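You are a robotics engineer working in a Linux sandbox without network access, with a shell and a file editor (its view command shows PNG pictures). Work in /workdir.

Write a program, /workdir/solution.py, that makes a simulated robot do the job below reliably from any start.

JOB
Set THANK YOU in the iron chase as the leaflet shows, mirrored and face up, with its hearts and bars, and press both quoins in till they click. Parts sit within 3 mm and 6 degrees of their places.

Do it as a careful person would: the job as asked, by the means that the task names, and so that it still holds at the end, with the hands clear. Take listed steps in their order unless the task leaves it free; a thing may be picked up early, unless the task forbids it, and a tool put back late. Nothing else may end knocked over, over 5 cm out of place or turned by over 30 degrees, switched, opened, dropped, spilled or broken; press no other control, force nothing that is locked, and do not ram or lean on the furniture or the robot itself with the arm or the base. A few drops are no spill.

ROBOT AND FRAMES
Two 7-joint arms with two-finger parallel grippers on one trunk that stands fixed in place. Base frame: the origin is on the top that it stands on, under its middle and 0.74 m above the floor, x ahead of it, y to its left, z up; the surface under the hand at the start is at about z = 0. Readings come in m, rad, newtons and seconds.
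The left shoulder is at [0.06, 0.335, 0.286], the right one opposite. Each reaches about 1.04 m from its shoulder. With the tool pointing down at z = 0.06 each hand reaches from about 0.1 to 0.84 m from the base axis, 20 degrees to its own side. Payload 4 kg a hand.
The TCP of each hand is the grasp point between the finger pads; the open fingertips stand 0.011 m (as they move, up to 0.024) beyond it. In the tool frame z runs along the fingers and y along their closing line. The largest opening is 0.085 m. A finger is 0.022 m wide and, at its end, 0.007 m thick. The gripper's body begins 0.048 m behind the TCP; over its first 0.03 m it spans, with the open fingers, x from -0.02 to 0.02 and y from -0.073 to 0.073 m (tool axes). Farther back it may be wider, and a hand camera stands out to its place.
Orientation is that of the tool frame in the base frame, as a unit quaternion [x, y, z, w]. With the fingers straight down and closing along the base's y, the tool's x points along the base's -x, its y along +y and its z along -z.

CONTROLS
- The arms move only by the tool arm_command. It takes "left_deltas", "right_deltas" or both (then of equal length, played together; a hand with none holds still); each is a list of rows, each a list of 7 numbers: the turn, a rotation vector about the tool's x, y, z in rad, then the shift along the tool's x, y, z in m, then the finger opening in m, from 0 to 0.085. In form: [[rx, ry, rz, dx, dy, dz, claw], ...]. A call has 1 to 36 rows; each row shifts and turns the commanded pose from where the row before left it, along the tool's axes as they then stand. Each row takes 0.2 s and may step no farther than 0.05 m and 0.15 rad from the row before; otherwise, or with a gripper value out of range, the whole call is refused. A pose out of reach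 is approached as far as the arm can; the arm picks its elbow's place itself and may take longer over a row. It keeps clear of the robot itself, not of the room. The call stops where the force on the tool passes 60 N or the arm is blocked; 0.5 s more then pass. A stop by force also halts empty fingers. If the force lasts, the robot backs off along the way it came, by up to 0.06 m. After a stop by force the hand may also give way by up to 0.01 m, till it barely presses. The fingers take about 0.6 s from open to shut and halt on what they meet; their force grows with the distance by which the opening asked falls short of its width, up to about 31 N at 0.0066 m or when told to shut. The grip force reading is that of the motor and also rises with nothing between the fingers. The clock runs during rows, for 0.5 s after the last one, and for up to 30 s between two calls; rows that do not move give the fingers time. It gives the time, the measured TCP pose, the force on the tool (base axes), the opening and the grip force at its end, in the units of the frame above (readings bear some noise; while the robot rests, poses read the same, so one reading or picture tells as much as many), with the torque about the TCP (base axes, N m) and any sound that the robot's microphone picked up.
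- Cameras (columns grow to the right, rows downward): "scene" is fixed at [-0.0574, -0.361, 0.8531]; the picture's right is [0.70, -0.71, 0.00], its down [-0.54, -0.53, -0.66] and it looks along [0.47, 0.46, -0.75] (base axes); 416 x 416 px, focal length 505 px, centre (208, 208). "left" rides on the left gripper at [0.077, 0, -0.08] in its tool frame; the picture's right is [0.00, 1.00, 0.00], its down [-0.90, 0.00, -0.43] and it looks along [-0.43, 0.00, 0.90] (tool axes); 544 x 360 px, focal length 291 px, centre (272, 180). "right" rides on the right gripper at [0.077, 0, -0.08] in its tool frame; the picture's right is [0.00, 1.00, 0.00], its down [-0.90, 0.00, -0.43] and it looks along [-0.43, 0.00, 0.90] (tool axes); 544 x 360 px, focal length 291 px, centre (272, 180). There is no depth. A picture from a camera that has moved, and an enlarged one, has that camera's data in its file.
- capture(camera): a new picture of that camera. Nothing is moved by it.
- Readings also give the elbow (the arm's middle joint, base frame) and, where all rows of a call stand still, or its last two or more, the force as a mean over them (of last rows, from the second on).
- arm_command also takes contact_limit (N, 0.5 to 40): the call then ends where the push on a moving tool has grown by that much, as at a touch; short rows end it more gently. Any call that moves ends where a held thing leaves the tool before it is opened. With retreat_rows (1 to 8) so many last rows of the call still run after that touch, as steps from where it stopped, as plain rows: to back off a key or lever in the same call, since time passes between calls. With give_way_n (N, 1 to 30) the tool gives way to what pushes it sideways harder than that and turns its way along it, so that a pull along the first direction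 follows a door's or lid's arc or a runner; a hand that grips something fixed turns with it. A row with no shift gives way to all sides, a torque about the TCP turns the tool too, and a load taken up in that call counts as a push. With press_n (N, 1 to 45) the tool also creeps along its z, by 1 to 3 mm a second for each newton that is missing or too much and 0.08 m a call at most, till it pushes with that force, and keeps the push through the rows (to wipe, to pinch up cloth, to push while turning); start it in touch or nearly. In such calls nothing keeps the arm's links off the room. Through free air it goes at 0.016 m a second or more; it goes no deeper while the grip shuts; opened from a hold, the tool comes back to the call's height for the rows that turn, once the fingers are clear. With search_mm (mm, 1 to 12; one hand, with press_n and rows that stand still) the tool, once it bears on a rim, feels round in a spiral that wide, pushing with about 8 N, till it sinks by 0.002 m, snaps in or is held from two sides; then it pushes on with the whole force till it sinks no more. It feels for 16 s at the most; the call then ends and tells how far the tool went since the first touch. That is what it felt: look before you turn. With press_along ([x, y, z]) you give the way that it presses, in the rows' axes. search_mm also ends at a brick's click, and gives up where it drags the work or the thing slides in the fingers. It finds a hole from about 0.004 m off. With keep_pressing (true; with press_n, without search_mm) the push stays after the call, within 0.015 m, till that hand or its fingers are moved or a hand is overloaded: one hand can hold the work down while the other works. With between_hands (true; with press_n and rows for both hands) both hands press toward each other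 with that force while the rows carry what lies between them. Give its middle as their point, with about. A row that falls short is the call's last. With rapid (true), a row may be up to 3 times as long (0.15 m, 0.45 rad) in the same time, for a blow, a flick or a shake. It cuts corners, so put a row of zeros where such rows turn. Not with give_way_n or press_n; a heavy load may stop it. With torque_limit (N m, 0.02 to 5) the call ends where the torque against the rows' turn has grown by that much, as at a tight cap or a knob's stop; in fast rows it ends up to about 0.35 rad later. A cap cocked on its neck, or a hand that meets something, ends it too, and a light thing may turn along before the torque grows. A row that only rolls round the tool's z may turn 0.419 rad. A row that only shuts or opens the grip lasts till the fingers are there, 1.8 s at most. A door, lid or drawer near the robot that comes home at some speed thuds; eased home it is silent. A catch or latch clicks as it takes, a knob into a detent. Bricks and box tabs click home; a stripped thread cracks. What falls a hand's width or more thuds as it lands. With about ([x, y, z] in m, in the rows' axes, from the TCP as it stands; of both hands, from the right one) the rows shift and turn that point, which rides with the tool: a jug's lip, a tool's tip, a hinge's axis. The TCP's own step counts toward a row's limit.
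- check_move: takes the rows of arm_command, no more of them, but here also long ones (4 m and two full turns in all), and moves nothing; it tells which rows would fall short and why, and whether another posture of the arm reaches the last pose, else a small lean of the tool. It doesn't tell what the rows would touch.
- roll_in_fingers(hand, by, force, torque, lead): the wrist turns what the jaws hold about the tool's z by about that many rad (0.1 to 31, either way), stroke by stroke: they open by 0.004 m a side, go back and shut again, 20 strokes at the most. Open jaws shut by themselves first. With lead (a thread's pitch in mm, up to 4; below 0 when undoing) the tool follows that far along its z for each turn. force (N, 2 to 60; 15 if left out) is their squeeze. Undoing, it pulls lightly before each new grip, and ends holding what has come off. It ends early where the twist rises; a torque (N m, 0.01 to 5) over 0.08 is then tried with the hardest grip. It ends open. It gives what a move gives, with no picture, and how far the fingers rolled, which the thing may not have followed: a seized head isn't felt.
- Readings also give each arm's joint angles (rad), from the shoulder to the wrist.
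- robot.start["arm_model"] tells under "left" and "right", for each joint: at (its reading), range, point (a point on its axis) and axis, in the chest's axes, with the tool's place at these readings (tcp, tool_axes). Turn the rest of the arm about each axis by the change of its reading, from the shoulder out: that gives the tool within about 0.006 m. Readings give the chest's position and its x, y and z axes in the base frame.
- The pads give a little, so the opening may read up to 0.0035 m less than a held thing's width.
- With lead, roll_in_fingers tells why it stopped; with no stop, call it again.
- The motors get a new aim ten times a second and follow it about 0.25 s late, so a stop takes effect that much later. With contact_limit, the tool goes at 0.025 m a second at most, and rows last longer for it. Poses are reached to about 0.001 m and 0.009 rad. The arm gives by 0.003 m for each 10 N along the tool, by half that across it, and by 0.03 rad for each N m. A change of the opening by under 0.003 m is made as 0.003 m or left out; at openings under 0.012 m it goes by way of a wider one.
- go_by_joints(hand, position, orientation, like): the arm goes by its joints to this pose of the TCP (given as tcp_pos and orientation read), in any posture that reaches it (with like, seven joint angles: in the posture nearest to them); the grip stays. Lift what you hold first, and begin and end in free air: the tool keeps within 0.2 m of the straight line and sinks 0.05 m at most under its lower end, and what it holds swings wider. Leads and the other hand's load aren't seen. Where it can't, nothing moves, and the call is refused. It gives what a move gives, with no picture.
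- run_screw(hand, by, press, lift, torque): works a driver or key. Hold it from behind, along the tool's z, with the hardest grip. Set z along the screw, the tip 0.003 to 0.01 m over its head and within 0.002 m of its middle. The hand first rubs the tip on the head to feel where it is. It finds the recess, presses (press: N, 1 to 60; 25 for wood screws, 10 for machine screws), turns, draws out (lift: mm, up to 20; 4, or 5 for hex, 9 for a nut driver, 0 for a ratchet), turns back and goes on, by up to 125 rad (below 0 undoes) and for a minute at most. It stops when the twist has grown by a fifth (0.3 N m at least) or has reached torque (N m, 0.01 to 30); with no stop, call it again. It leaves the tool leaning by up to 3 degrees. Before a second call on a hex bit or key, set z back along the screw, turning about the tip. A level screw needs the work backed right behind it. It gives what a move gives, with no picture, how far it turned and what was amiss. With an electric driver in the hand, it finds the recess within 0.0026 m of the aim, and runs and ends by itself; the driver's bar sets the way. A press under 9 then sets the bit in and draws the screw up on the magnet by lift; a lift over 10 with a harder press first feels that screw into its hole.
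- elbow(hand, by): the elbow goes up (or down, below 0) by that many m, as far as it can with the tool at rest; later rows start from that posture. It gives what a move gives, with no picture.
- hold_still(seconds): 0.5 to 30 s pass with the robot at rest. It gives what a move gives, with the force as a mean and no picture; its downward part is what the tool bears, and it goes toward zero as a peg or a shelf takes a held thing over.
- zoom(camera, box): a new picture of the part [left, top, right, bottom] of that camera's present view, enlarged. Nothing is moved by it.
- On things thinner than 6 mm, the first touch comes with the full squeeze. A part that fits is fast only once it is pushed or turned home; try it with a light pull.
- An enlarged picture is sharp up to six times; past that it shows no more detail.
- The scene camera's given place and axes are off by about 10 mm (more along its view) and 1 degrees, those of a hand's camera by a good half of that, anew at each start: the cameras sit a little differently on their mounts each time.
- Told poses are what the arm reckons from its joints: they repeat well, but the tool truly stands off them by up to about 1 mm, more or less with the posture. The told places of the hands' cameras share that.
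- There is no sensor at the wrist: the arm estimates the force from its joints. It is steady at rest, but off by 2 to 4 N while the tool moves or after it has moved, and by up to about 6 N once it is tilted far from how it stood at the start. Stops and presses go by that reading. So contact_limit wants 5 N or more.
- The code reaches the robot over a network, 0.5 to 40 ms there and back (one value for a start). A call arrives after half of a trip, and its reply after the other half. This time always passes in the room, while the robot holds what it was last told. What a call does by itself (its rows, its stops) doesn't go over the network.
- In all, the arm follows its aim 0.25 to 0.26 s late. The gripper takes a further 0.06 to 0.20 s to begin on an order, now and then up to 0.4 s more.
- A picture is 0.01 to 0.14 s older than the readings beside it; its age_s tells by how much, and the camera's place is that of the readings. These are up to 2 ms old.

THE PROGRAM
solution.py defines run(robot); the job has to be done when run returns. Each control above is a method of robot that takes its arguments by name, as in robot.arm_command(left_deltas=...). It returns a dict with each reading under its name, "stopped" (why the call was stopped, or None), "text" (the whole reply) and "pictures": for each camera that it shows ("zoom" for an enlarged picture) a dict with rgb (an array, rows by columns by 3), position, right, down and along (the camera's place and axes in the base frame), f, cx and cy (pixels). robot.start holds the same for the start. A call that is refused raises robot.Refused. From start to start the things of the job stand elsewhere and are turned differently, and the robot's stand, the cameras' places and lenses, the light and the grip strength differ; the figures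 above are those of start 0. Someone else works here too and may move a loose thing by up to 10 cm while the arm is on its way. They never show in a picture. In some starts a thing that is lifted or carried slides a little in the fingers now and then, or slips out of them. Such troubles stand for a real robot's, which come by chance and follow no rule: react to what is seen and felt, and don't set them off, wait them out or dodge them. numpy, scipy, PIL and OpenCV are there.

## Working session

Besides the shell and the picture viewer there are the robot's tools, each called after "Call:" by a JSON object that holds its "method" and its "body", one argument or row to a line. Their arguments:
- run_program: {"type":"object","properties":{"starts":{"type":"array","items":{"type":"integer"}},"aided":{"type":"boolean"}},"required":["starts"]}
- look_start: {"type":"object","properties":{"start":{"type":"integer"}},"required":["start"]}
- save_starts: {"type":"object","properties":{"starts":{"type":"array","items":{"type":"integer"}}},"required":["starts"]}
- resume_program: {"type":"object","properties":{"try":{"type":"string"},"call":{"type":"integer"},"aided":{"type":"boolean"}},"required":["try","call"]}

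Start 0 reads:
time: 0.0
left_tcp_pos: [0.4163, 0.1954, 0.3403]
left_orientation: [0.0, 1.0, 0.0, 0.0]
left_contact_force: [0.0, 0.0, 0.0]
left_torque: [0.0, 0.0, 0.0]
left_gripper_width: 0.0852
left_gripper_force: 0.0
left_joint angles: [-0.045, 0.202, -0.501, 1.55, 0.098, 1.414, 2.679]
left_elbow: [0.1419, 0.3399, 0.6989]
right_tcp_pos: [0.4327, -0.1576, 0.33]
right_orientation: [0.001, 1.0, 0.0, 0.001]
right_contact_force: [0.0, 0.0, 0.0]
right_torque: [0.0, 0.0, 0.0]
right_gripper_width: 0.0852
right_gripper_force: 0.2
right_joint angles: [-0.119, 0.328, -0.766, 1.485, 0.229, 1.419, 2.485]
right_elbow: [0.1899, -0.353, 0.6859]
chest position: [-0.0, 0.0001, 0.2858]
chest axes: [[1.0, 0.0, 0.0], [0.0, 1.0, 0.0], [0.0, 0.0, 1.0]]
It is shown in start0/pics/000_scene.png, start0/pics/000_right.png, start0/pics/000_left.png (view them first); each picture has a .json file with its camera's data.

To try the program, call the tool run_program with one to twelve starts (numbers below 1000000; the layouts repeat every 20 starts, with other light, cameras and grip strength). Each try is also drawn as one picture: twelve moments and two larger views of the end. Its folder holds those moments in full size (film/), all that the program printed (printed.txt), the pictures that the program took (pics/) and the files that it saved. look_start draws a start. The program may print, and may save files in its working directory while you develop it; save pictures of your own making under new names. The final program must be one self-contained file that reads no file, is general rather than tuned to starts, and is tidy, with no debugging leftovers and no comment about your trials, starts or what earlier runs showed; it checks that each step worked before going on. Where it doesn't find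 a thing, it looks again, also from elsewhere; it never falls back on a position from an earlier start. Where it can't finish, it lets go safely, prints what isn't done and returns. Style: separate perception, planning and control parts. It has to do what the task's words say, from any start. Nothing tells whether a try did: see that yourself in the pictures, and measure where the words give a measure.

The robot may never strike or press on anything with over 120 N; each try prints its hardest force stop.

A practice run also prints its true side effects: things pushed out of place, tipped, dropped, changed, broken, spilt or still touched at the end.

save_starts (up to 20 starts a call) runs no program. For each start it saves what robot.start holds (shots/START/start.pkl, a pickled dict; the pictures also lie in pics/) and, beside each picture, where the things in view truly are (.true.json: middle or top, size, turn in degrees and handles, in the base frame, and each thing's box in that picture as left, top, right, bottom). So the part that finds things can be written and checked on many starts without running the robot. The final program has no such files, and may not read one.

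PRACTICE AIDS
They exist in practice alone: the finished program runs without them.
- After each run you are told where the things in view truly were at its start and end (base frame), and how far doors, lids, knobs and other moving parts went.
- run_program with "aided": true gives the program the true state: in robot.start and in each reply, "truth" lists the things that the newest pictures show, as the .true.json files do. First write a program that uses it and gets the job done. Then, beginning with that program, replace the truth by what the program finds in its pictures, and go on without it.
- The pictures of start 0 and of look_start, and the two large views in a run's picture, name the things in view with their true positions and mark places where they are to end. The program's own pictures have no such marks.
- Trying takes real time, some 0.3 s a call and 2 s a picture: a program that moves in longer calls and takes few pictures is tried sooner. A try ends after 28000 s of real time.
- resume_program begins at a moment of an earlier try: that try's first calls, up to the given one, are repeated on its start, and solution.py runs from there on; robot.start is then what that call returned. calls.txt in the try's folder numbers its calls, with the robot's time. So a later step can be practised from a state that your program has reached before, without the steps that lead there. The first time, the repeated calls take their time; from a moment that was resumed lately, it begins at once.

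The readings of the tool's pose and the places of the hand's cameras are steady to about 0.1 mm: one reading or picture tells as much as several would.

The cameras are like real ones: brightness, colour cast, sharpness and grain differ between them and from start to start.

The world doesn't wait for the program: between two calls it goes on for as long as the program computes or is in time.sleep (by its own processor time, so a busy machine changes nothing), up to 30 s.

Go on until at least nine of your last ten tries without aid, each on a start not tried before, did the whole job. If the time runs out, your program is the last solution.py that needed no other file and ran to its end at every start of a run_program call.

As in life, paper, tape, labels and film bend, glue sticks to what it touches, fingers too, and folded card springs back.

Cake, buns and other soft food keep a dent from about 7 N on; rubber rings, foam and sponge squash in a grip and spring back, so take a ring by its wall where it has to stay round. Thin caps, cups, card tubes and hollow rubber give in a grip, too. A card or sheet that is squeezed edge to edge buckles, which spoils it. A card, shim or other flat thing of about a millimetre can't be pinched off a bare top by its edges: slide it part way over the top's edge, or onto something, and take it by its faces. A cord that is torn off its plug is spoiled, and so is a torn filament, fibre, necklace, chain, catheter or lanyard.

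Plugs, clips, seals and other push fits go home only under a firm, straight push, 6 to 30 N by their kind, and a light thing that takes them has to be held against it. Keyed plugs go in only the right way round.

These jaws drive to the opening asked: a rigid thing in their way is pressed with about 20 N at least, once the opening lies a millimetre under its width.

```bash
cd /workdir; ls -laR . | head -50; cat start0/pics/*.json; nproc; free -g; python3 -c "import cv2, scipy, numpy; print(cv2.__version__, scipy.__version__, numpy.__version__)"
```

```text
.:
total 16
drwxr-xr-x  4 agent agent 4096 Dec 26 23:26 .
drwxr-xr-x 22 root  root  4096 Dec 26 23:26 ..
drwxr-xr-x  2 agent agent 4096 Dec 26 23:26 pics
drwxr-xr-x  3 agent agent 4096 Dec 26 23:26 start0

./pics:
total 8
drwxr-xr-x 2 agent agent 4096 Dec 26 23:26 .
drwxr-xr-x 4 agent agent 4096 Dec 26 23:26 ..

./start0:
total 12
drwxr-xr-x 3 agent agent 4096 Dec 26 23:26 .
drwxr-xr-x 4 agent agent 4096 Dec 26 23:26 ..
drwxr-xr-x 2 agent agent 4096 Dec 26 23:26 pics

./start0/pics:
total 796
drwxr-xr-x 2 agent agent   4096 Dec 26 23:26 .
drwxr-xr-x 3 agent agent   4096 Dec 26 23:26 ..
-rw-r--r-- 1 agent agent    195 Jan  1  1970 000_left.json
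-rw-r--r-- 1 agent agent 260754 Jan  1  1970 000_left.png
-rw-r--r-- 1 agent agent    194 Jan  1  1970 000_right.json
-rw-r--r-- 1 agent agent 232383 Jan  1  1970 000_right.png
-rw-r--r-- 1 agent agent    199 Jan  1  1970 000_scene.json
-rw-r--r-- 1 agent agent 298439 Jan  1  1970 000_scene.png
{"position": [0.3394, 0.1941, 0.4213], "right": [-0.0006, 1.0, 0.0002], "down": [0.9029, 0.0005, 0.4299], "along": [0.4299, 0.0005, -0.9029], "f": 290.6, "cx": 272.0, "cy": 180.0, "age_s": 0.125}{"position": [0.3561, -0.1584, 0.4097], "right": [0.0001, 1.0, 0.0007], "down": [0.902, -0.0005, 0.4318], "along": [0.4318, 0.0006, -0.902], "f": 290.6, "cx": 272.0, "cy": 180.0, "age_s": 0.123}{"position": [-0.0574, -0.361, 0.8531], "right": [0.7005, -0.7136, 0.0], "down": [-0.5354, -0.5256, -0.6611], "along": [0.4718, 0.4631, -0.7503], "f": 505.1, "cx": 208.0, "cy": 208.0, "age_s": 0.122}2
               total        used        free      shared  buff/cache   available
Mem:               3           0           3           0           0           3
Swap:              0           0           0
4.12.0 1.16.1 2.3.5
```

View /workdir/start0/pics/000_scene.png

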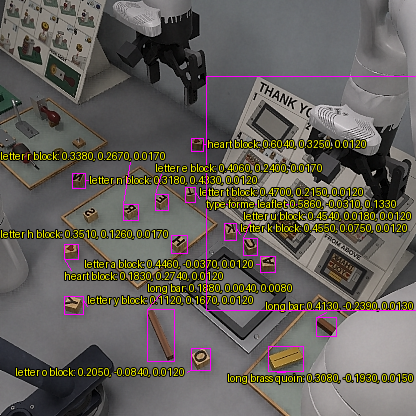

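View /workdir/start0/pics/000_right.png

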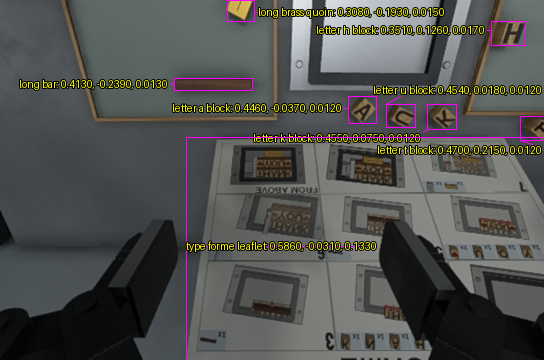

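View /workdir/start0/pics/000_left.png

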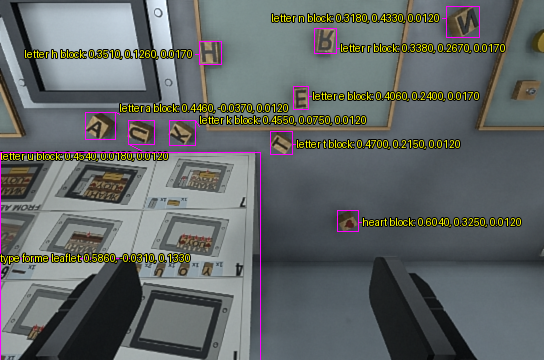

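Call:
{"method": "save_starts", "body": {
  "starts": [0,1,2,3,4,5,6,7,8,9,10,11,12,13,14,15,16,17,18,19]
}}

```text
shots/0: start.pkl, pics/000_scene.true.json, pics/000_right.true.json, pics/000_left.true.json
shots/1: start.pkl, pics/000_scene.true.json, pics/000_right.true.json, pics/000_left.true.json
shots/2: start.pkl, pics/000_scene.true.json, pics/000_right.true.json, pics/000_left.true.json
shots/3: start.pkl, pics/000_scene.true.json, pics/000_right.true.json, pics/000_left.true.json
shots/4: start.pkl, pics/000_scene.true.json, pics/000_right.true.json, pics/000_left.true.json
shots/5: start.pkl, pics/000_scene.true.json, pics/000_right.true.json, pics/000_left.true.json
shots/6: start.pkl, pics/000_scene.true.json, pics/000_right.true.json, pics/000_left.true.json
shots/7: start.pkl, pics/000_scene.true.json, pics/000_right.true.json, pics/000_left.true.json
shots/8: start.pkl, pics/000_scene.true.json, pics/000_right.true.json, pics/000_left.true.json
shots/9: start.pkl, pics/000_scene.true.json, pics/000_right.true.json, pics/000_left.true.json
shots/10: start.pkl, pics/000_scene.true.json, pics/000_right.true.json, pics/000_left.true.json
shots/11: start.pkl, pics/000_scene.true.json, pics/000_right.true.json, pics/000_left.true.json
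shots/12: start.pkl, pics/000_scene.true.json, pics/000_right.true.json, pics/000_left.true.json
shots/13: start.pkl, pics/000_scene.true.json, pics/000_right.true.json, pics/000_left.true.json
shots/14: start.pkl, pics/000_scene.true.json, pics/000_right.true.json, pics/000_left.true.json
shots/15: start.pkl, pics/000_scene.true.json, pics/000_right.true.json, pics/000_left.true.json
shots/16: start.pkl, pics/000_scene.true.json, pics/000_right.true.json, pics/000_left.true.json
shots/17: start.pkl, pics/000_scene.true.json, pics/000_right.true.json, pics/000_left.true.json
shots/18: start.pkl, pics/000_scene.true.json, pics/000_right.true.json, pics/000_left.true.json
shots/19: start.pkl, pics/000_scene.true.json, pics/000_right.true.json, pics/000_left.true.json
```

```bash
cd /workdir; ls -R shots/0; for f in shots/0/pics/*.true.json; do echo $f; cat $f; echo; done; python3 -c "
import pickle
d=pickle.load(open('shots/0/start.pkl','rb'))
for k,v in d.items():
    if k=='pictures':
        for c,p in v.items(): print(c,{a:(b.shape if a=='rgb' else b) for a,b in p.items()})
    else: print(k,':',v)
"
```

```text
shots/0:
pics
start.pkl

shots/0/pics:
000_left.json
000_left.png
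000_left.true.json
000_right.json
000_right.png
000_right.true.json
000_scene.json
000_scene.png
000_scene.true.json
shots/0/pics/000_left.true.json
{"time_s": 0.0, "things": [{"name": "letter k block", "centre": [0.455, 0.075, 0.012], "size": [0.02, 0.025, 0.023], "yaw": -35.0, "tilt": 0, "foot_top_z": [0.0, 0.023], "box": [169, 120, 195, 145]}, {"name": "letter n block", "centre": [0.318, 0.433, 0.012], "size": [0.021, 0.025, 0.023], "yaw": 124.0, "tilt": 0, "foot_top_z": [0.0, 0.023], "box": [446, 6, 479, 37]}, {"name": "letter a block", "centre": [0.446, -0.037, 0.012], "size": [0.022, 0.025, 0.023], "yaw": 50.0, "tilt": 0, "foot_top_z": [0.0, 0.023], "box": [85, 112, 115, 139]}, {"name": "letter h block", "centre": [0.351, 0.126, 0.017], "size": [0.02, 0.025, 0.023], "yaw": 91.0, "tilt": 0, "foot_top_z": [0.005, 0.028], "box": [199, 41, 221, 64]}, {"name": "letter t block", "centre": [0.47, 0.215, 0.012], "size": [0.018, 0.025, 0.023], "yaw": 147.0, "tilt": 0, "foot_top_z": [0.0, 0.023], "box": [270, 131, 292, 154]}, {"name": "heart block", "centre": [0.183, 0.274, 0.012], "size": [0.018, 0.025, 0.023], "yaw": -122.0, "tilt": 0, "foot_top_z": [0.0, 0.023]}, {"name": "letter u block", "centre": [0.454, 0.018, 0.012], "size": [0.02, 0.025, 0.023], "yaw": -24.0, "tilt": 0, "foot_top_z": [0.0, 0.023], "box": [128, 120, 154, 144]}, {"name": "letter o block", "centre": [0.205, -0.084, 0.012], "size": [0.022, 0.025, 0.023], "yaw": -106.0, "tilt": 0, "foot_top_z": [0.0, 0.023]}, {"name": "letter y block", "centre": [0.112, 0.167, 0.012], "size": [0.022, 0.025, 0.023], "yaw": 28.0, "tilt": 0, "foot_top_z": [0.0, 0.023]}, {"name": "heart block", "centre": [0.604, 0.325, 0.012], "size": [0.018, 0.025, 0.023], "yaw": 32.0, "tilt": 0, "foot_top_z": [0.0, 0.023], "box": [337, 210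, 358, 231]}, {"name": "long bar", "centre": [0.413, -0.239, 0.013], "size": [0.101, 0.012, 0.015], "yaw": -89.0, "tilt": 0, "foot_top_z": [0.005, 0.02]}, {"name": "long bar", "centre": [0.188, 0.004, 0.008], "size": [0.101, 0.012, 0.015], "yaw": 69.0, "tilt": 0, "foot_top_z": [0.0, 0.015]}, {"name": "long brass quoin", "centre": [0.308, -0.193, 0.015], "size": [0.056, 0.023, 0.02], "yaw": -26.0, "tilt": 0, "foot_top_z": [0.005, 0.025]}, {"name": "type forme leaflet", "centre": [0.586, -0.031, 0.133], "size": [0.42, 0.193, 0.265], "yaw": -89.0, "tilt": 0, "foot_top_z": [0.0, 0.265], "box": [0, 152, 260, 360]}, {"name": "letter e block", "centre": [0.406, 0.24, 0.017], "size": [0.017, 0.025, 0.023], "yaw": -86.0, "tilt": 0, "foot_top_z": [0.005, 0.028], "box": [293, 86, 308, 109]}, {"name": "letter r block", "centre": [0.338, 0.267, 0.017], "size": [0.019, 0.025, 0.023], "yaw": -94.0, "tilt": 0, "foot_top_z": [0.005, 0.028], "box": [314, 28, 336, 53]}]}
shots/0/pics/000_right.true.json
{"time_s": 0.0, "things": [{"name": "letter k block", "centre": [0.455, 0.075, 0.012], "size": [0.02, 0.025, 0.023], "yaw": -35.0, "tilt": 0, "foot_top_z": [0.0, 0.023], "box": [427, 104, 456, 129]}, {"name": "letter n block", "centre": [0.318, 0.433, 0.012], "size": [0.021, 0.025, 0.023], "yaw": 124.0, "tilt": 0, "foot_top_z": [0.0, 0.023]}, {"name": "letter a block", "centre": [0.446, -0.037, 0.012], "size": [0.022, 0.025, 0.023], "yaw": 50.0, "tilt": 0, "foot_top_z": [0.0, 0.023], "box": [348, 96, 376, 123]}, {"name": "letter h block", "centre": [0.351, 0.126, 0.017], "size": [0.02, 0.025, 0.023], "yaw": 91.0, "tilt": 0, "foot_top_z": [0.005, 0.028], "box": [491, 21, 525, 45]}, {"name": "letter t block", "centre": [0.47, 0.215, 0.012], "size": [0.018, 0.025, 0.023], "yaw": 147.0, "tilt":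 0, "foot_top_z": [0.0, 0.023], "box": [520, 116, 544, 140]}, {"name": "heart block", "centre": [0.183, 0.274, 0.012], "size": [0.018, 0.025, 0.023], "yaw": -122.0, "tilt": 0, "foot_top_z": [0.0, 0.023]}, {"name": "letter u block", "centre": [0.454, 0.018, 0.012], "size": [0.02, 0.025, 0.023], "yaw": -24.0, "tilt": 0, "foot_top_z": [0.0, 0.023], "box": [386, 104, 415, 127]}, {"name": "letter o block", "centre": [0.205, -0.084, 0.012], "size": [0.022, 0.025, 0.023], "yaw": -106.0, "tilt": 0, "foot_top_z": [0.0, 0.023]}, {"name": "letter y block", "centre": [0.112, 0.167, 0.012], "size": [0.022, 0.025, 0.023], "yaw": 28.0, "tilt": 0, "foot_top_z": [0.0, 0.023]}, {"name": "heart block", "centre": [0.604, 0.325, 0.012], "size": [0.018, 0.025, 0.023], "yaw": 32.0, "tilt": 0, "foot_top_z": [0.0, 0.023]}, {"name": "long bar", "centre": [0.413, -0.239, 0.013], "size": [0.101, 0.012, 0.015], "yaw": -89.0, "tilt": 0, "foot_top_z": [0.005, 0.02], "box": [174, 78, 252, 90]}, {"name": "long bar", "centre": [0.188, 0.004, 0.008], "size": [0.101, 0.012, 0.015], "yaw": 69.0, "tilt": 0, "foot_top_z": [0.0, 0.015]}, {"name": "long brass quoin", "centre": [0.308, -0.193, 0.015], "size": [0.056, 0.023, 0.02], "yaw": -26.0, "tilt": 0, "foot_top_z": [0.005, 0.025], "box": [227, 0, 254, 21]}, {"name": "type forme leaflet", "centre": [0.586, -0.031, 0.133], "size": [0.42, 0.193, 0.265], "yaw": -89.0, "tilt": 0, "foot_top_z": [0.0, 0.265], "box": [186, 137, 544, 360]}, {"name": "letter e block", "centre": [0.406, 0.24, 0.017], "size": [0.017, 0.025, 0.023], "yaw": -86.0, "tilt": 0, "foot_top_z": [0.005, 0.028]}, {"name": "letter r block", "centre": [0.338, 0.267, 0.017], "size": [0.019, 0.025, 0.023], "yaw": -94.0, "tilt": 0, "foot_top_z": [0.005, 0.028]}]}
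shots/0/pics/000_scene.true.json
{"time_s": 0.0, "things": [{"name": "letter k block", "centre": [0.455, 0.075, 0.012], "size": [0.02, 0.025, 0.023], "yaw": -35.0, "tilt": 0, "foot_top_z": [0.0, 0.023], "box": [224, 223, 236, 240]}, {"name": "letter n block", "centre": [0.318, 0.433, 0.012], "size": [0.021, 0.025, 0.023], "yaw": 124.0, "tilt": 0, "foot_top_z": [0.0, 0.023], "box": [72, 173, 85, 188]}, {"name": "letter a block", "centre": [0.446, -0.037, 0.012], "size": [0.022, 0.025, 0.023], "yaw": 50.0, "tilt": 0, "foot_top_z": [0.0, 0.023], "box": [260, 256, 275, 272]}, {"name": "letter h block", "centre": [0.351, 0.126, 0.017], "size": [0.02, 0.025, 0.023], "yaw": 91.0, "tilt": 0, "foot_top_z": [0.005, 0.028], "box": [171, 235, 187, 253]}, {"name": "letter t block", "centre": [0.47, 0.215, 0.012], "size": [0.018, 0.025, 0.023], "yaw": 147.0, "tilt": 0, "foot_top_z": [0.0, 0.023], "box": [185, 187, 195, 202]}, {"name": "heart block", "centre": [0.183, 0.274, 0.012], "size": [0.018, 0.025, 0.023], "yaw": -122.0, "tilt": 0, "foot_top_z": [0.0, 0.023], "box": [64, 244, 78, 259]}, {"name": "letter u block", "centre": [0.454, 0.018, 0.012], "size": [0.02, 0.025, 0.023], "yaw": -24.0, "tilt": 0, "foot_top_z": [0.0, 0.023], "box": [243, 238, 257, 255]}, {"name": "letter o block", "centre": [0.205, -0.084, 0.012], "size": [0.022, 0.025, 0.023], "yaw": -106.0, "tilt": 0, "foot_top_z": [0.0, 0.023], "box": [191, 348, 210, 370]}, {"name": "letter y block", "centre": [0.112, 0.167, 0.012], "size": [0.022, 0.025, 0.023], "yaw": 28.0, "tilt": 0, "foot_top_z": [0.0, 0.023], "box": [64, 296, 83, 314]}, {"name": "heart block", "centre": [0.604, 0.325, 0.012], "size": [0.018, 0.025, 0.023], "yaw": 32.0, "tilt": 0, "foot_top_z": [0.0, 0.023], "box": [191, 138, 203, 151]}, {"name": "long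 bar", "centre": [0.413, -0.239, 0.013], "size": [0.101, 0.012, 0.015], "yaw": -89.0, "tilt": 0, "foot_top_z": [0.005, 0.02], "box": [316, 317, 336, 336]}, {"name": "long bar", "centre": [0.188, 0.004, 0.008], "size": [0.101, 0.012, 0.015], "yaw": 69.0, "tilt": 0, "foot_top_z": [0.0, 0.015], "box": [147, 309, 174, 361]}, {"name": "long brass quoin", "centre": [0.308, -0.193, 0.015], "size": [0.056, 0.023, 0.02], "yaw": -26.0, "tilt": 0, "foot_top_z": [0.005, 0.025], "box": [268, 346, 303, 371]}, {"name": "type forme leaflet", "centre": [0.586, -0.031, 0.133], "size": [0.42, 0.193, 0.265], "yaw": -89.0, "tilt": 0, "foot_top_z": [0.0, 0.265], "box": [206, 76, 416, 310]}, {"name": "letter e block", "centre": [0.406, 0.24, 0.017], "size": [0.017, 0.025, 0.023], "yaw": -86.0, "tilt": 0, "foot_top_z": [0.005, 0.028], "box": [155, 194, 168, 210]}, {"name": "letter r block", "centre": [0.338, 0.267, 0.017], "size": [0.019, 0.025, 0.023], "yaw": -94.0, "tilt": 0, "foot_top_z": [0.005, 0.028], "box": [123, 204, 138, 220]}]}
stopped : None
text : time: 0.0
left_tcp_pos: [0.4163, 0.1954, 0.3403]
left_orientation: [0.0, 1.0, 0.0, 0.0]
left_contact_force: [0.0, 0.0, 0.0]
left_torque: [0.0, 0.0, 0.0]
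left_gripper_width: 0.0852
left_gripper_force: 0.0
left_joint angles: [-0.045, 0.202, -0.501, 1.55, 0.098, 1.414, 2.679]
left_elbow: [0.1419, 0.3399, 0.6989]
right_tcp_pos: [0.4327, -0.1576, 0.33]
right_orientation: [0.001, 1.0, 0.0, 0.001]
right_contact_force: [0.0, 0.0, 0.0]
right_torque: [0.0, 0.0, 0.0]
right_gripper_width: 0.0852
right_gripper_force: 0.2
right_joint angles: [-0.119, 0.328, -0.766, 1.485, 0.229, 1.419, 2.485]
right_elbow: [0.1899, -0.353, 0.6859]
chest position: [-0.0, 0.0001, 0.2858]
chest axes: [[1.0, 0.0, 0.0], [0.0, 1.0, 0.0], [0.0, 0.0, 1.0]]
time : 0.0
left_tcp_pos : [0.4163, 0.1954, 0.3403]
left_orientation : [0.0, 1.0, 0.0, 0.0]
left_contact_force : [0.0, 0.0, 0.0]
left_torque : [0.0, 0.0, 0.0]
left_gripper_width : 0.0852
left_gripper_force : 0.0
left_joint angles : [-0.045, 0.202, -0.501, 1.55, 0.098, 1.414, 2.679]
left_elbow : [0.1419, 0.3399, 0.6989]
right_tcp_pos : [0.4327, -0.1576, 0.33]
right_orientation : [0.001, 1.0, 0.0, 0.001]
right_contact_force : [0.0, 0.0, 0.0]
right_torque : [0.0, 0.0, 0.0]
right_gripper_width : 0.0852
right_gripper_force : 0.2
right_joint angles : [-0.119, 0.328, -0.766, 1.485, 0.229, 1.419, 2.485]
right_elbow : [0.1899, -0.353, 0.6859]
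chest position : [-0.0, 0.0001, 0.2858]
chest axes : [[1.0, 0.0, 0.0], [0.0, 1.0, 0.0], [0.0, 0.0, 1.0]]
scene {'position': array([-0.0574, -0.361 ,  0.8531]), 'right': array([ 0.7005, -0.7136,  0.    ]), 'down': array([-0.5354, -0.5256, -0.6611]), 'along': array([ 0.4718,  0.4631, -0.7503]), 'f': 505.1, 'cx': 208.0, 'cy': 208.0, 'age_s': 0.122, 'rgb': (416, 416, 3)}
right {'position': array([ 0.3561, -0.1584,  0.4097]), 'right': array([1.e-04, 1.e+00, 7.e-04]), 'down': array([ 9.020e-01, -5.000e-04,  4.318e-01]), 'along': array([ 4.318e-01,  6.000e-04, -9.020e-01]), 'f': 290.6, 'cx': 272.0, 'cy': 180.0, 'age_s': 0.123, 'rgb': (360, 544, 3)}
left {'position': array([0.3394, 0.1941, 0.4213]), 'right': array([-6.e-04,  1.e+00,  2.e-04]), 'down': array([9.029e-01, 5.000e-04, 4.299e-01]), 'along': array([ 4.299e-01,  5.000e-04, -9.029e-01]), 'f': 290.6, 'cx': 272.0, 'cy': 180.0, 'age_s': 0.125, 'rgb': (360, 544, 3)}
arm_model : {'left': {'at': [-0.0452, 0.20333, -0.50073, 1.55073, 0.09774, 1.41337, 2.67943], 'range': [[-3.05433, 3.05433], [-2.19911, 2.19911], [-3.05433, 3.05433], [0.03491, 2.53073], [-3.05433, 3.05433], [-2.04204, 2.04204], [-3.05433, 3.05433]], 'point': [[0.06, 0.33, -0.1283], [0.0598, 0.3354, 0.0], [0.1019, 0.3437, 0.2061], [0.1416, 0.3398, 0.4127], [0.3231, 0.2423, 0.3806], [0.4166, 0.1955, 0.3639], [0.4164, 0.1953, 0.1964]], 'axis': [[0.0, 0.0, -1.0], [-0.0451, 0.999, 0.0], [0.2017, 0.0091, 0.9794], [0.4301, 0.8976, -0.0969], [0.8839, -0.4405, -0.1574], [0.446, 0.8951, -0.0005], [-0.0007, -0.0002, -1.0]], 'slides': [False, False, False, False, False, False, False], 'tcp': [0.4163, 0.1953, 0.0544], 'tool_axes': [[-1.0, 0.0002, 0.0007], [0.0002, 1.0, -0.0002], [-0.0007, -0.0002, -1.0]]}, 'right': {'at': [-0.11833, 0.32795, -0.76637, 1.48545, 0.22881, 1.4186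, 2.48448], 'range': [[-3.05433, 3.05433], [-2.19911, 2.19911], [-3.05433, 3.05433], [0.03491, 2.53073], [-3.05433, 3.05433], [-2.04204, 2.04204], [-3.05433, 3.05433]], 'point': [[0.06, -0.33, -0.1283], [0.0594, -0.3353, 0.0], [0.1259, -0.3497, 0.1992], [0.1896, -0.3526, 0.3998], [0.3493, -0.2219, 0.3698], [0.4322, -0.1579, 0.3539], [0.4323, -0.1578, 0.1864]], 'axis': [[0.0, 0.0, 1.0], [0.118, 0.993, 0.0], [-0.3199, 0.038, -0.9467], [-0.567, 0.7928, 0.2234], [-0.7836, -0.6028, 0.1506], [-0.6098, 0.7925, -0.0009], [-0.0013, 0.0001, 1.0]], 'slides': [False, False, False, False, False, False, False], 'tcp': [0.4325, -0.1578, 0.0444], 'tool_axes': [[-1.0, 0.0012, -0.0013], [0.0012, 1.0, -0.0001], [0.0013, -0.0001, -1.0]]}}
```

```bash
cd /workdir; mkdir -p v; python3 -c "
import pickle,cv2,numpy as np
for g in range(4):
    ims=[]
    for s in range(g*6,min(20,g*6+6)):
        d=pickle.load(open(f'shots/{s}/start.pkl','rb'))
        im=d['pictures']['scene']['rgb'][:,:,::-1].copy()
        im=cv2.resize(im,None,fx=1.5,fy=1.5,interpolation=cv2.INTER_CUBIC)
        cv2.putText(im,str(s),(5,25),0,0.9,(0,255,255),2)
        ims.append(im)
    while len(ims)<6: ims.append(ims[0]*0)
    cv2.imwrite(f'v/scene{g}.png',np.vstack([np.hstack(ims[:3]),np.hstack(ims[3:])]))
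"
```

```text
(no output)
```

View /workdir/v/scene0.png

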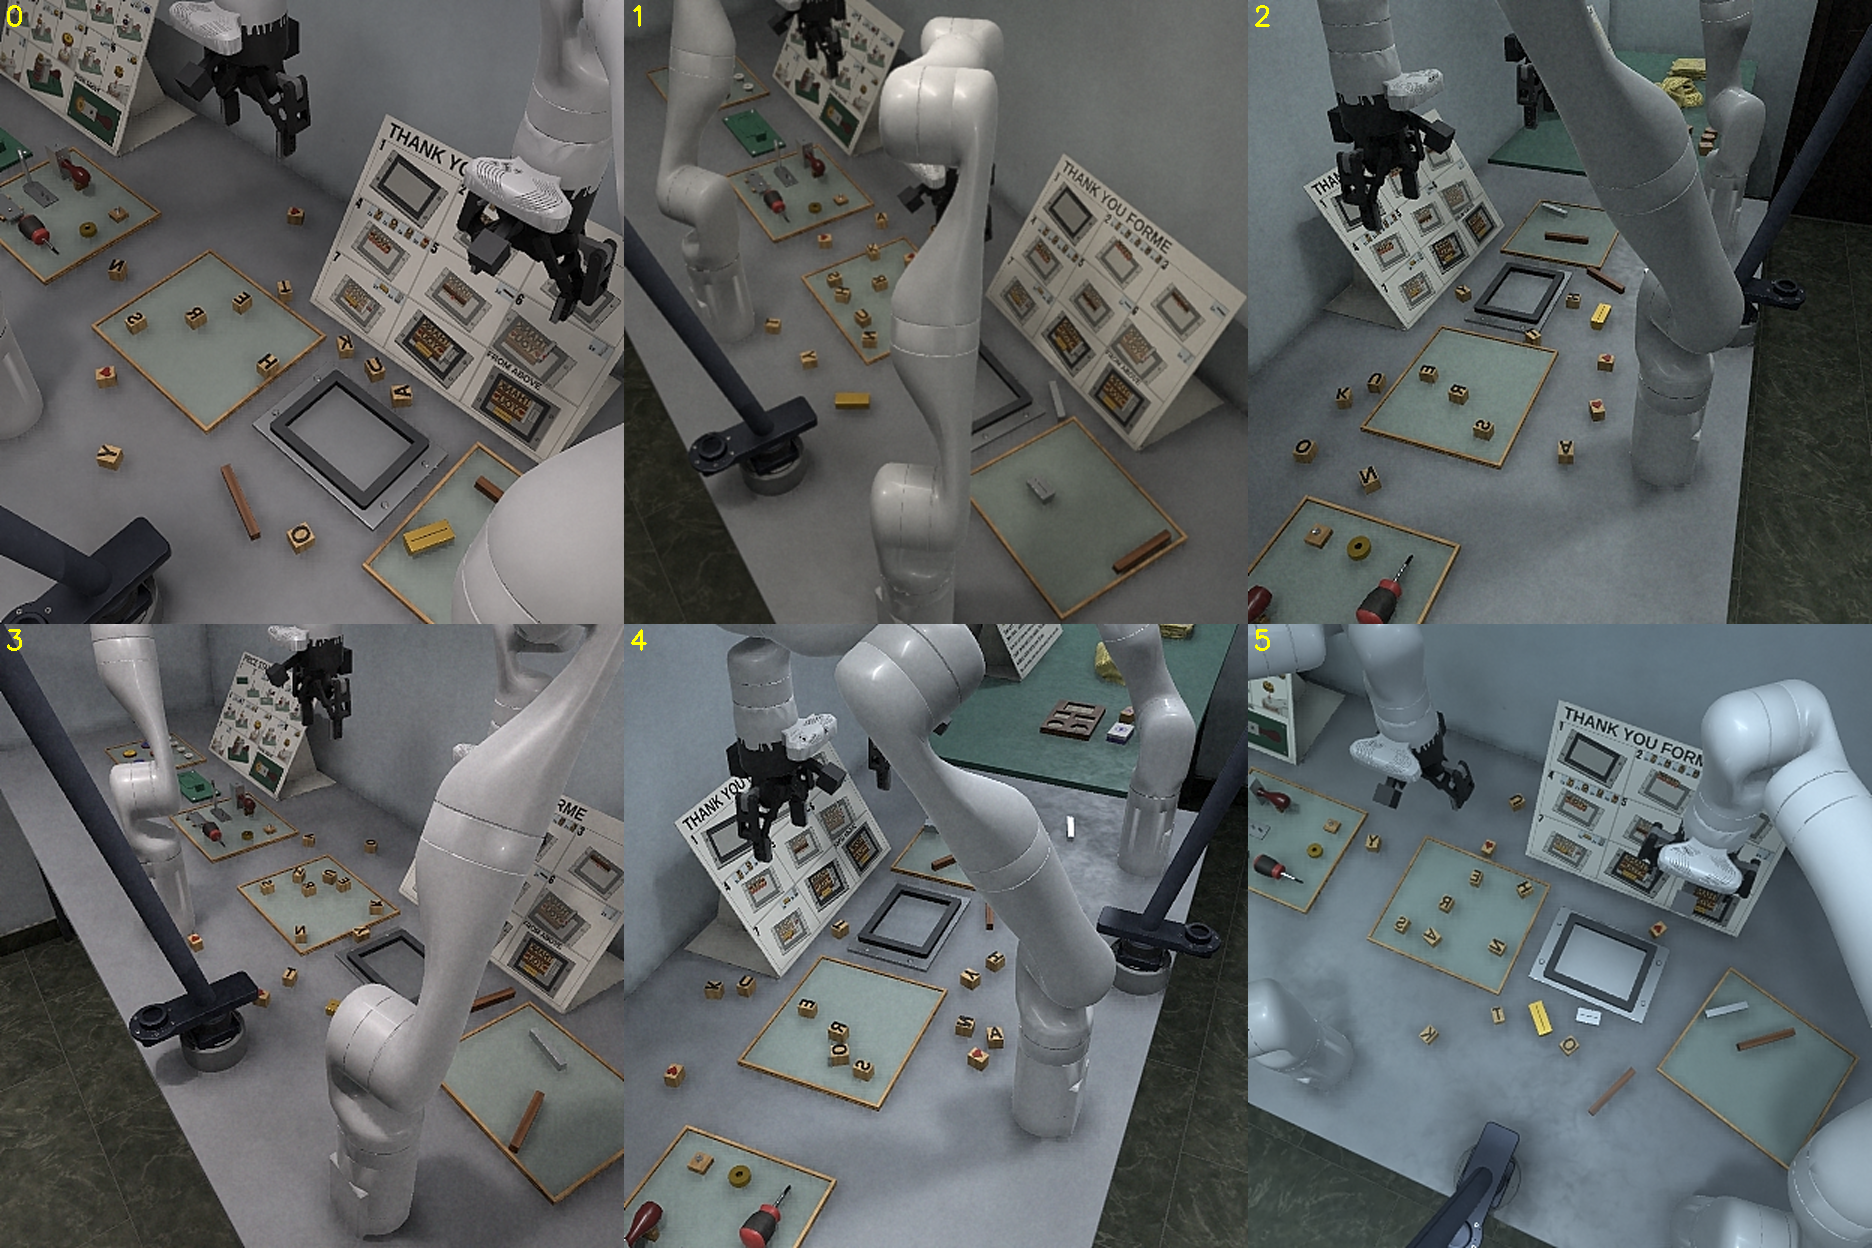

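View /workdir/v/scene1.png

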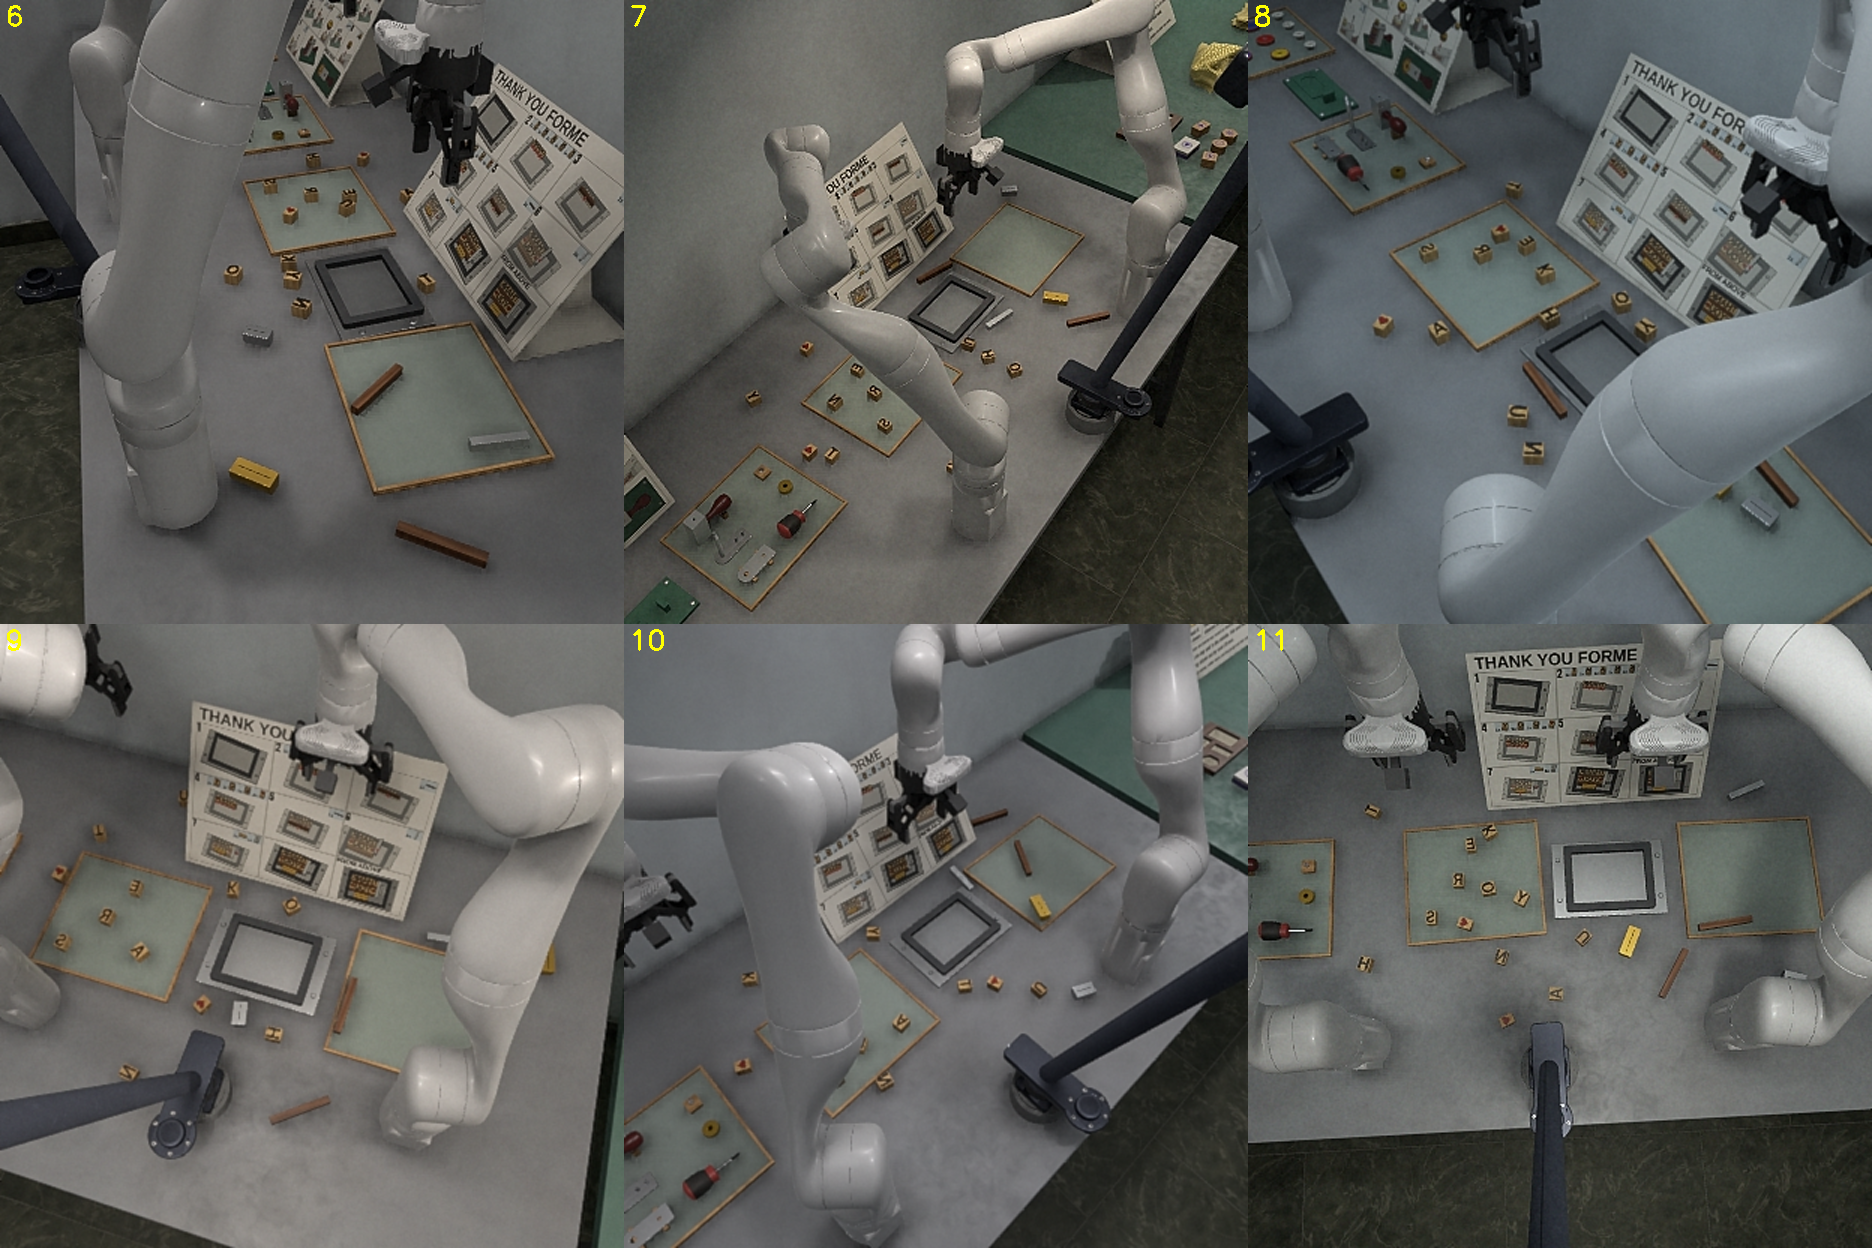

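```bash
cd /workdir; python3 -c "
import json,glob,collections,numpy as np,pickle
A=collections.defaultdict(list)
for s in range(20):
    T={}
    for f in glob.glob(f'shots/{s}/pics/*.true.json'):
        for t in json.load(open(f))['things']:
            T[(t['name'],tuple(t['centre']))]=t
    for t in T.values(): A[t['name']].append((s,t))
    d=pickle.load(open(f'shots/{s}/start.pkl','rb'))
    print(s,len(T),d['left_tcp_pos'],d['right_tcp_pos'],d['chest position'],[d['pictures'][c]['f'] for c in ('scene','left','right')], [ (t['centre'],t['yaw']) for t in T.values() if 'leaflet' in t['name']])
for n,l in A.items():
    c=np.array([t['centre'] for s,t in l])
    print(n,len(l),set(tuple(t['size']) for s,t in l),c.min(0),c.max(0),set(t['tilt'] for s,t in l))
"
```

```text
0 16 [0.4163, 0.1954, 0.3403] [0.4327, -0.1576, 0.33] [-0.0, 0.0001, 0.2858] [505.1, 290.6, 290.6] [([0.586, -0.031, 0.133], -89.0)]
1 16 [0.4261, 0.6282, 0.2761] [0.3712, 0.0612, 0.2636] [0.0001, 0.0001, 0.286] [561.8, 290.6, 290.6] []
2 16 [0.4434, 0.3128, 0.3364] [0.373, -0.0475, 0.3469] [-0.0, 0.0001, 0.2857] [385.0, 290.6, 290.6] []
3 16 [0.3738, 0.2677, 0.3451] [0.4506, -0.0929, 0.2513] [0.0001, -0.0001, 0.2859] [407.6, 290.6, 290.6] [([0.592, -0.038, 0.133], -90.0)]
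4 16 [0.4522, 0.3017, 0.3409] [0.4564, -0.0587, 0.2569] [0.0001, 0.0001, 0.2858] [560.2, 290.6, 290.6] [([0.632, 0.022, 0.133], -91.0)]
5 16 [0.4587, 0.2906, 0.2642] [0.4462, -0.1108, 0.3114] [0.0001, 0.0002, 0.2859] [418.5, 290.6, 290.6] []
6 16 [0.4856, 0.397, 0.3213] [0.44, -0.1326, 0.2807] [-0.0, -0.0001, 0.2858] [451.5, 290.6, 290.6] [([0.639, -0.03, 0.133], -90.0)]
7 16 [0.491, 0.2336, 0.2864] [0.4309, -0.1598, 0.2573] [0.0, 0.0001, 0.2857] [571.5, 290.6, 290.6] [([0.649, -0.106, 0.133], -89.0)]
8 16 [0.4207, 0.1865, 0.3358] [0.4768, -0.2618, 0.3215] [0.0001, 0.0, 0.2857] [511.0, 290.6, 290.6] []
9 16 [0.4999, 0.3362, 0.2567] [0.4509, -0.088, 0.2865] [-0.0002, -0.0001, 0.2856] [437.2, 290.6, 290.6] [([0.489, -0.03, 0.133], -90.0)]
10 16 [0.4978, 0.3341, 0.2884] [0.4379, -0.1424, 0.2448] [0.0001, -0.0, 0.2857] [388.5, 290.6, 290.6] [([0.592, -0.151, 0.133], -89.0)]
11 16 [0.4308, 0.1603, 0.3389] [0.4305, -0.1618, 0.3151] [0.0001, -0.0001, 0.2858] [397.0, 290.6, 290.6] [([0.599, -0.111, 0.133], -89.0)]
12 16 [0.5119, 0.3619, 0.2894] [0.4486, -0.0993, 0.315] [-0.0001, -0.0, 0.2856] [399.0, 290.6, 290.6] [([0.574, -0.066, 0.133], -90.0)]
13 16 [0.4913, 0.3382, 0.2583] [0.4493, -0.0969, 0.2599] [0.0, -0.0, 0.2857] [539.4, 290.6, 290.6] []
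14 16 [0.4043, 0.2188, 0.3293] [0.4494, -0.0998, 0.2416] [-0.0002, -0.0002, 0.2858] [466.0, 290.6, 290.6] [([0.639, -0.08, 0.133], -90.0)]
15 16 [0.4838, 0.2476, 0.2616] [0.4806, -0.2539, 0.3397] [0.0001, 0.0, 0.2858] [505.8, 290.6, 290.6] []
16 16 [0.4774, 0.2599, 0.329] [0.4362, -0.1445, 0.28] [0.0001, -0.0001, 0.2859] [566.6, 290.6, 290.6] [([0.639, -0.08, 0.133], -90.0)]
17 16 [0.5026, 0.355, 0.3294] [0.4391, -0.1363, 0.3305] [-0.0001, 0.0001, 0.2858] [531.1, 290.6, 290.6] [([0.646, -0.079, 0.133], -91.0)]
18 16 [0.4175, 0.1926, 0.2662] [0.3698, -0.0707, 0.347] [-0.0002, -0.0001, 0.2859] [440.3, 290.6, 290.6] []
19 16 [0.4382, 0.1386, 0.3433] [0.4823, -0.2522, 0.332] [-0.0001, 0.0001, 0.286] [571.5, 290.6, 290.6] [([0.585, -0.042, 0.133], -91.0)]
letter k block 19 {(0.02, 0.025, 0.023)} [0.15  0.07  0.012] [0.618 0.453 0.017] {0}
letter n block 20 {(0.021, 0.025, 0.023)} [-0.008 -0.131  0.012] [0.503 0.499 0.017] {0}
letter a block 18 {(0.022, 0.025, 0.023)} [ 0.131 -0.166  0.012] [0.567 0.445 0.017] {0}
letter h block 20 {(0.02, 0.025, 0.023)} [ 0.123 -0.117  0.012] [0.48  0.41  0.017] {0}
letter t block 20 {(0.018, 0.025, 0.023)} [ 0.107 -0.063  0.012] [0.667 0.384 0.012] {0}
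heart block 40 {(0.018, 0.025, 0.023)} [ 0.074 -0.136  0.012] [0.604 0.479 0.017] {0}
letter u block 20 {(0.02, 0.025, 0.023)} [ 0.134 -0.157  0.012] [0.637 0.331 0.017] {0}
letter o block 19 {(0.022, 0.025, 0.023)} [ 0.123 -0.084  0.012] [0.594 0.485 0.017] {0}
letter y block 19 {(0.022, 0.025, 0.023)} [ 0.112 -0.199  0.012] [0.588 0.451 0.017] {0}
long bar 39 {(0.101, 0.012, 0.015)} [ 0.018 -0.61   0.008] [0.554 0.004 0.013] {0}
long brass quoin 18 {(0.056, 0.023, 0.02)} [ 0.15  -0.505  0.01 ] [0.464 0.047 0.015] {0}
type forme leaflet 13 {(0.42, 0.193, 0.265)} [ 0.489 -0.151  0.133] [0.649 0.022 0.133] {0}
letter e block 9 {(0.017, 0.025, 0.023)} [0.306 0.19  0.017] [0.456 0.29  0.017] {0}
letter r block 5 {(0.019, 0.025, 0.023)} [0.338 0.217 0.017] [0.388 0.317 0.017] {0}
side bar 19 {(0.075, 0.012, 0.015)} [ 0.142 -0.486  0.008] [ 0.514 -0.099  0.013] {0}
short steel quoin 17 {(0.023, 0.04, 0.02)} [ 0.072 -0.584  0.01 ] [ 0.52  -0.002  0.015] {0}
handle block 1 {(0.095, 0.028, 0.062)} [0.398 0.674 0.036] [0.398 0.674 0.036] {0}
cross screw 4 {(0.009, 0.009, 0.018)} [0.398 0.391 0.014] [0.448 0.541 0.014] {0}
```

```bash
cd /workdir; cat > base.py <<'EOF'
import numpy as np, cv2, pickle
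from scipy.spatial.transform import Rotation as Rot

def down(yaw=0.0, pitch=0.0):
    """tool down; yaw about base z; pitch about tool y"""
    R0 = np.array([[-1,0,0],[0,1,0],[0,0,-1.]])
    return Rot.from_euler('z', yaw).as_matrix() @ R0 @ Rot.from_euler('y', pitch).as_matrix()

class Arm:
    def __init__(s, robot, name):
        s.robot=robot; s.n=name; s.update(robot.start); s.claw=0.085
    def update(s, r):
        s.p=np.array(r[s.n+'_tcp_pos']); s.R=Rot.from_quat(r[s.n+'_orientation']).as_matrix(); s.r=r
    def rows(s,p,R,claw,step=0.045,turn=0.14,p0=None,R0=None):
        p0=s.p if p0 is None else p0; R0=s.R if R0 is None else R0
        rv=Rot.from_matrix(R0.T@R).as_rotvec()
        n=max(1,int(np.ceil(max(np.linalg.norm(p-p0)/step,np.linalg.norm(rv)/turn))))
        out=[];Rc=R0.copy();d=Rot.from_rotvec(rv/n).as_matrix()
        for i in range(n):
            out.append([*map(float,rv/n),*map(float,Rc.T@((p-p0)/n)),float(claw)]);Rc=Rc@d
        return out
    def go(s,p,R,claw=None,step=0.045,turn=0.14,**kw):
        if claw is not None: s.claw=claw
        rows=s.rows(np.array(p,float),R,s.claw,step,turn)
        for i in range(0,len(rows),36):
            r=s.robot.arm_command(**{s.n+'_deltas':rows[i:i+36]},**kw)
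            s.update(r)
        print('go',s.n,np.round(p,4),'->',s.p,r['stopped'],list(r.get('pictures',{})))
        return r
EOF
cat > ex1.py <<'EOF'
def run(robot):
    L=Arm(robot,'left');R=Arm(robot,'right')
    r=L.go([0.35,0.45,0.35],down())
    print(r['text']); print(r.keys())
    R.go([0.35,-0.5,0.35],down())
    r=robot.capture(camera='scene')
    print(r['text']); print(r.keys())
    for j in range(3):
        for i in range(3):
            r=robot.zoom(camera='scene',box=[140+i*55,10+j*35,215+i*55,10+j*35+55])
    print(r['text']); print(r.keys(), {k:(v.shape if k=='rgb' else v) for k,v in r['pictures']['zoom'].items()})
    r=R.go([0.36,-0.11,0.28],down(0,-0.6))
    r=robot.capture(camera='right')
    for j in range(2):
        for i in range(2):
            r=robot.zoom(camera='right',box=[72+i*200,j*150,272+i*200,j*150+150])
    print(r['text']); print(r.keys(), {k:(v.shape if k=='rgb' else v) for k,v in r['pictures']['zoom'].items()})
    r=R.go([0.33,-0.11,0.15],down(0,0.0))
    r=robot.capture(camera='right')
EOF
cat base.py ex1.py > solution.py
```

```text
(no output)
```

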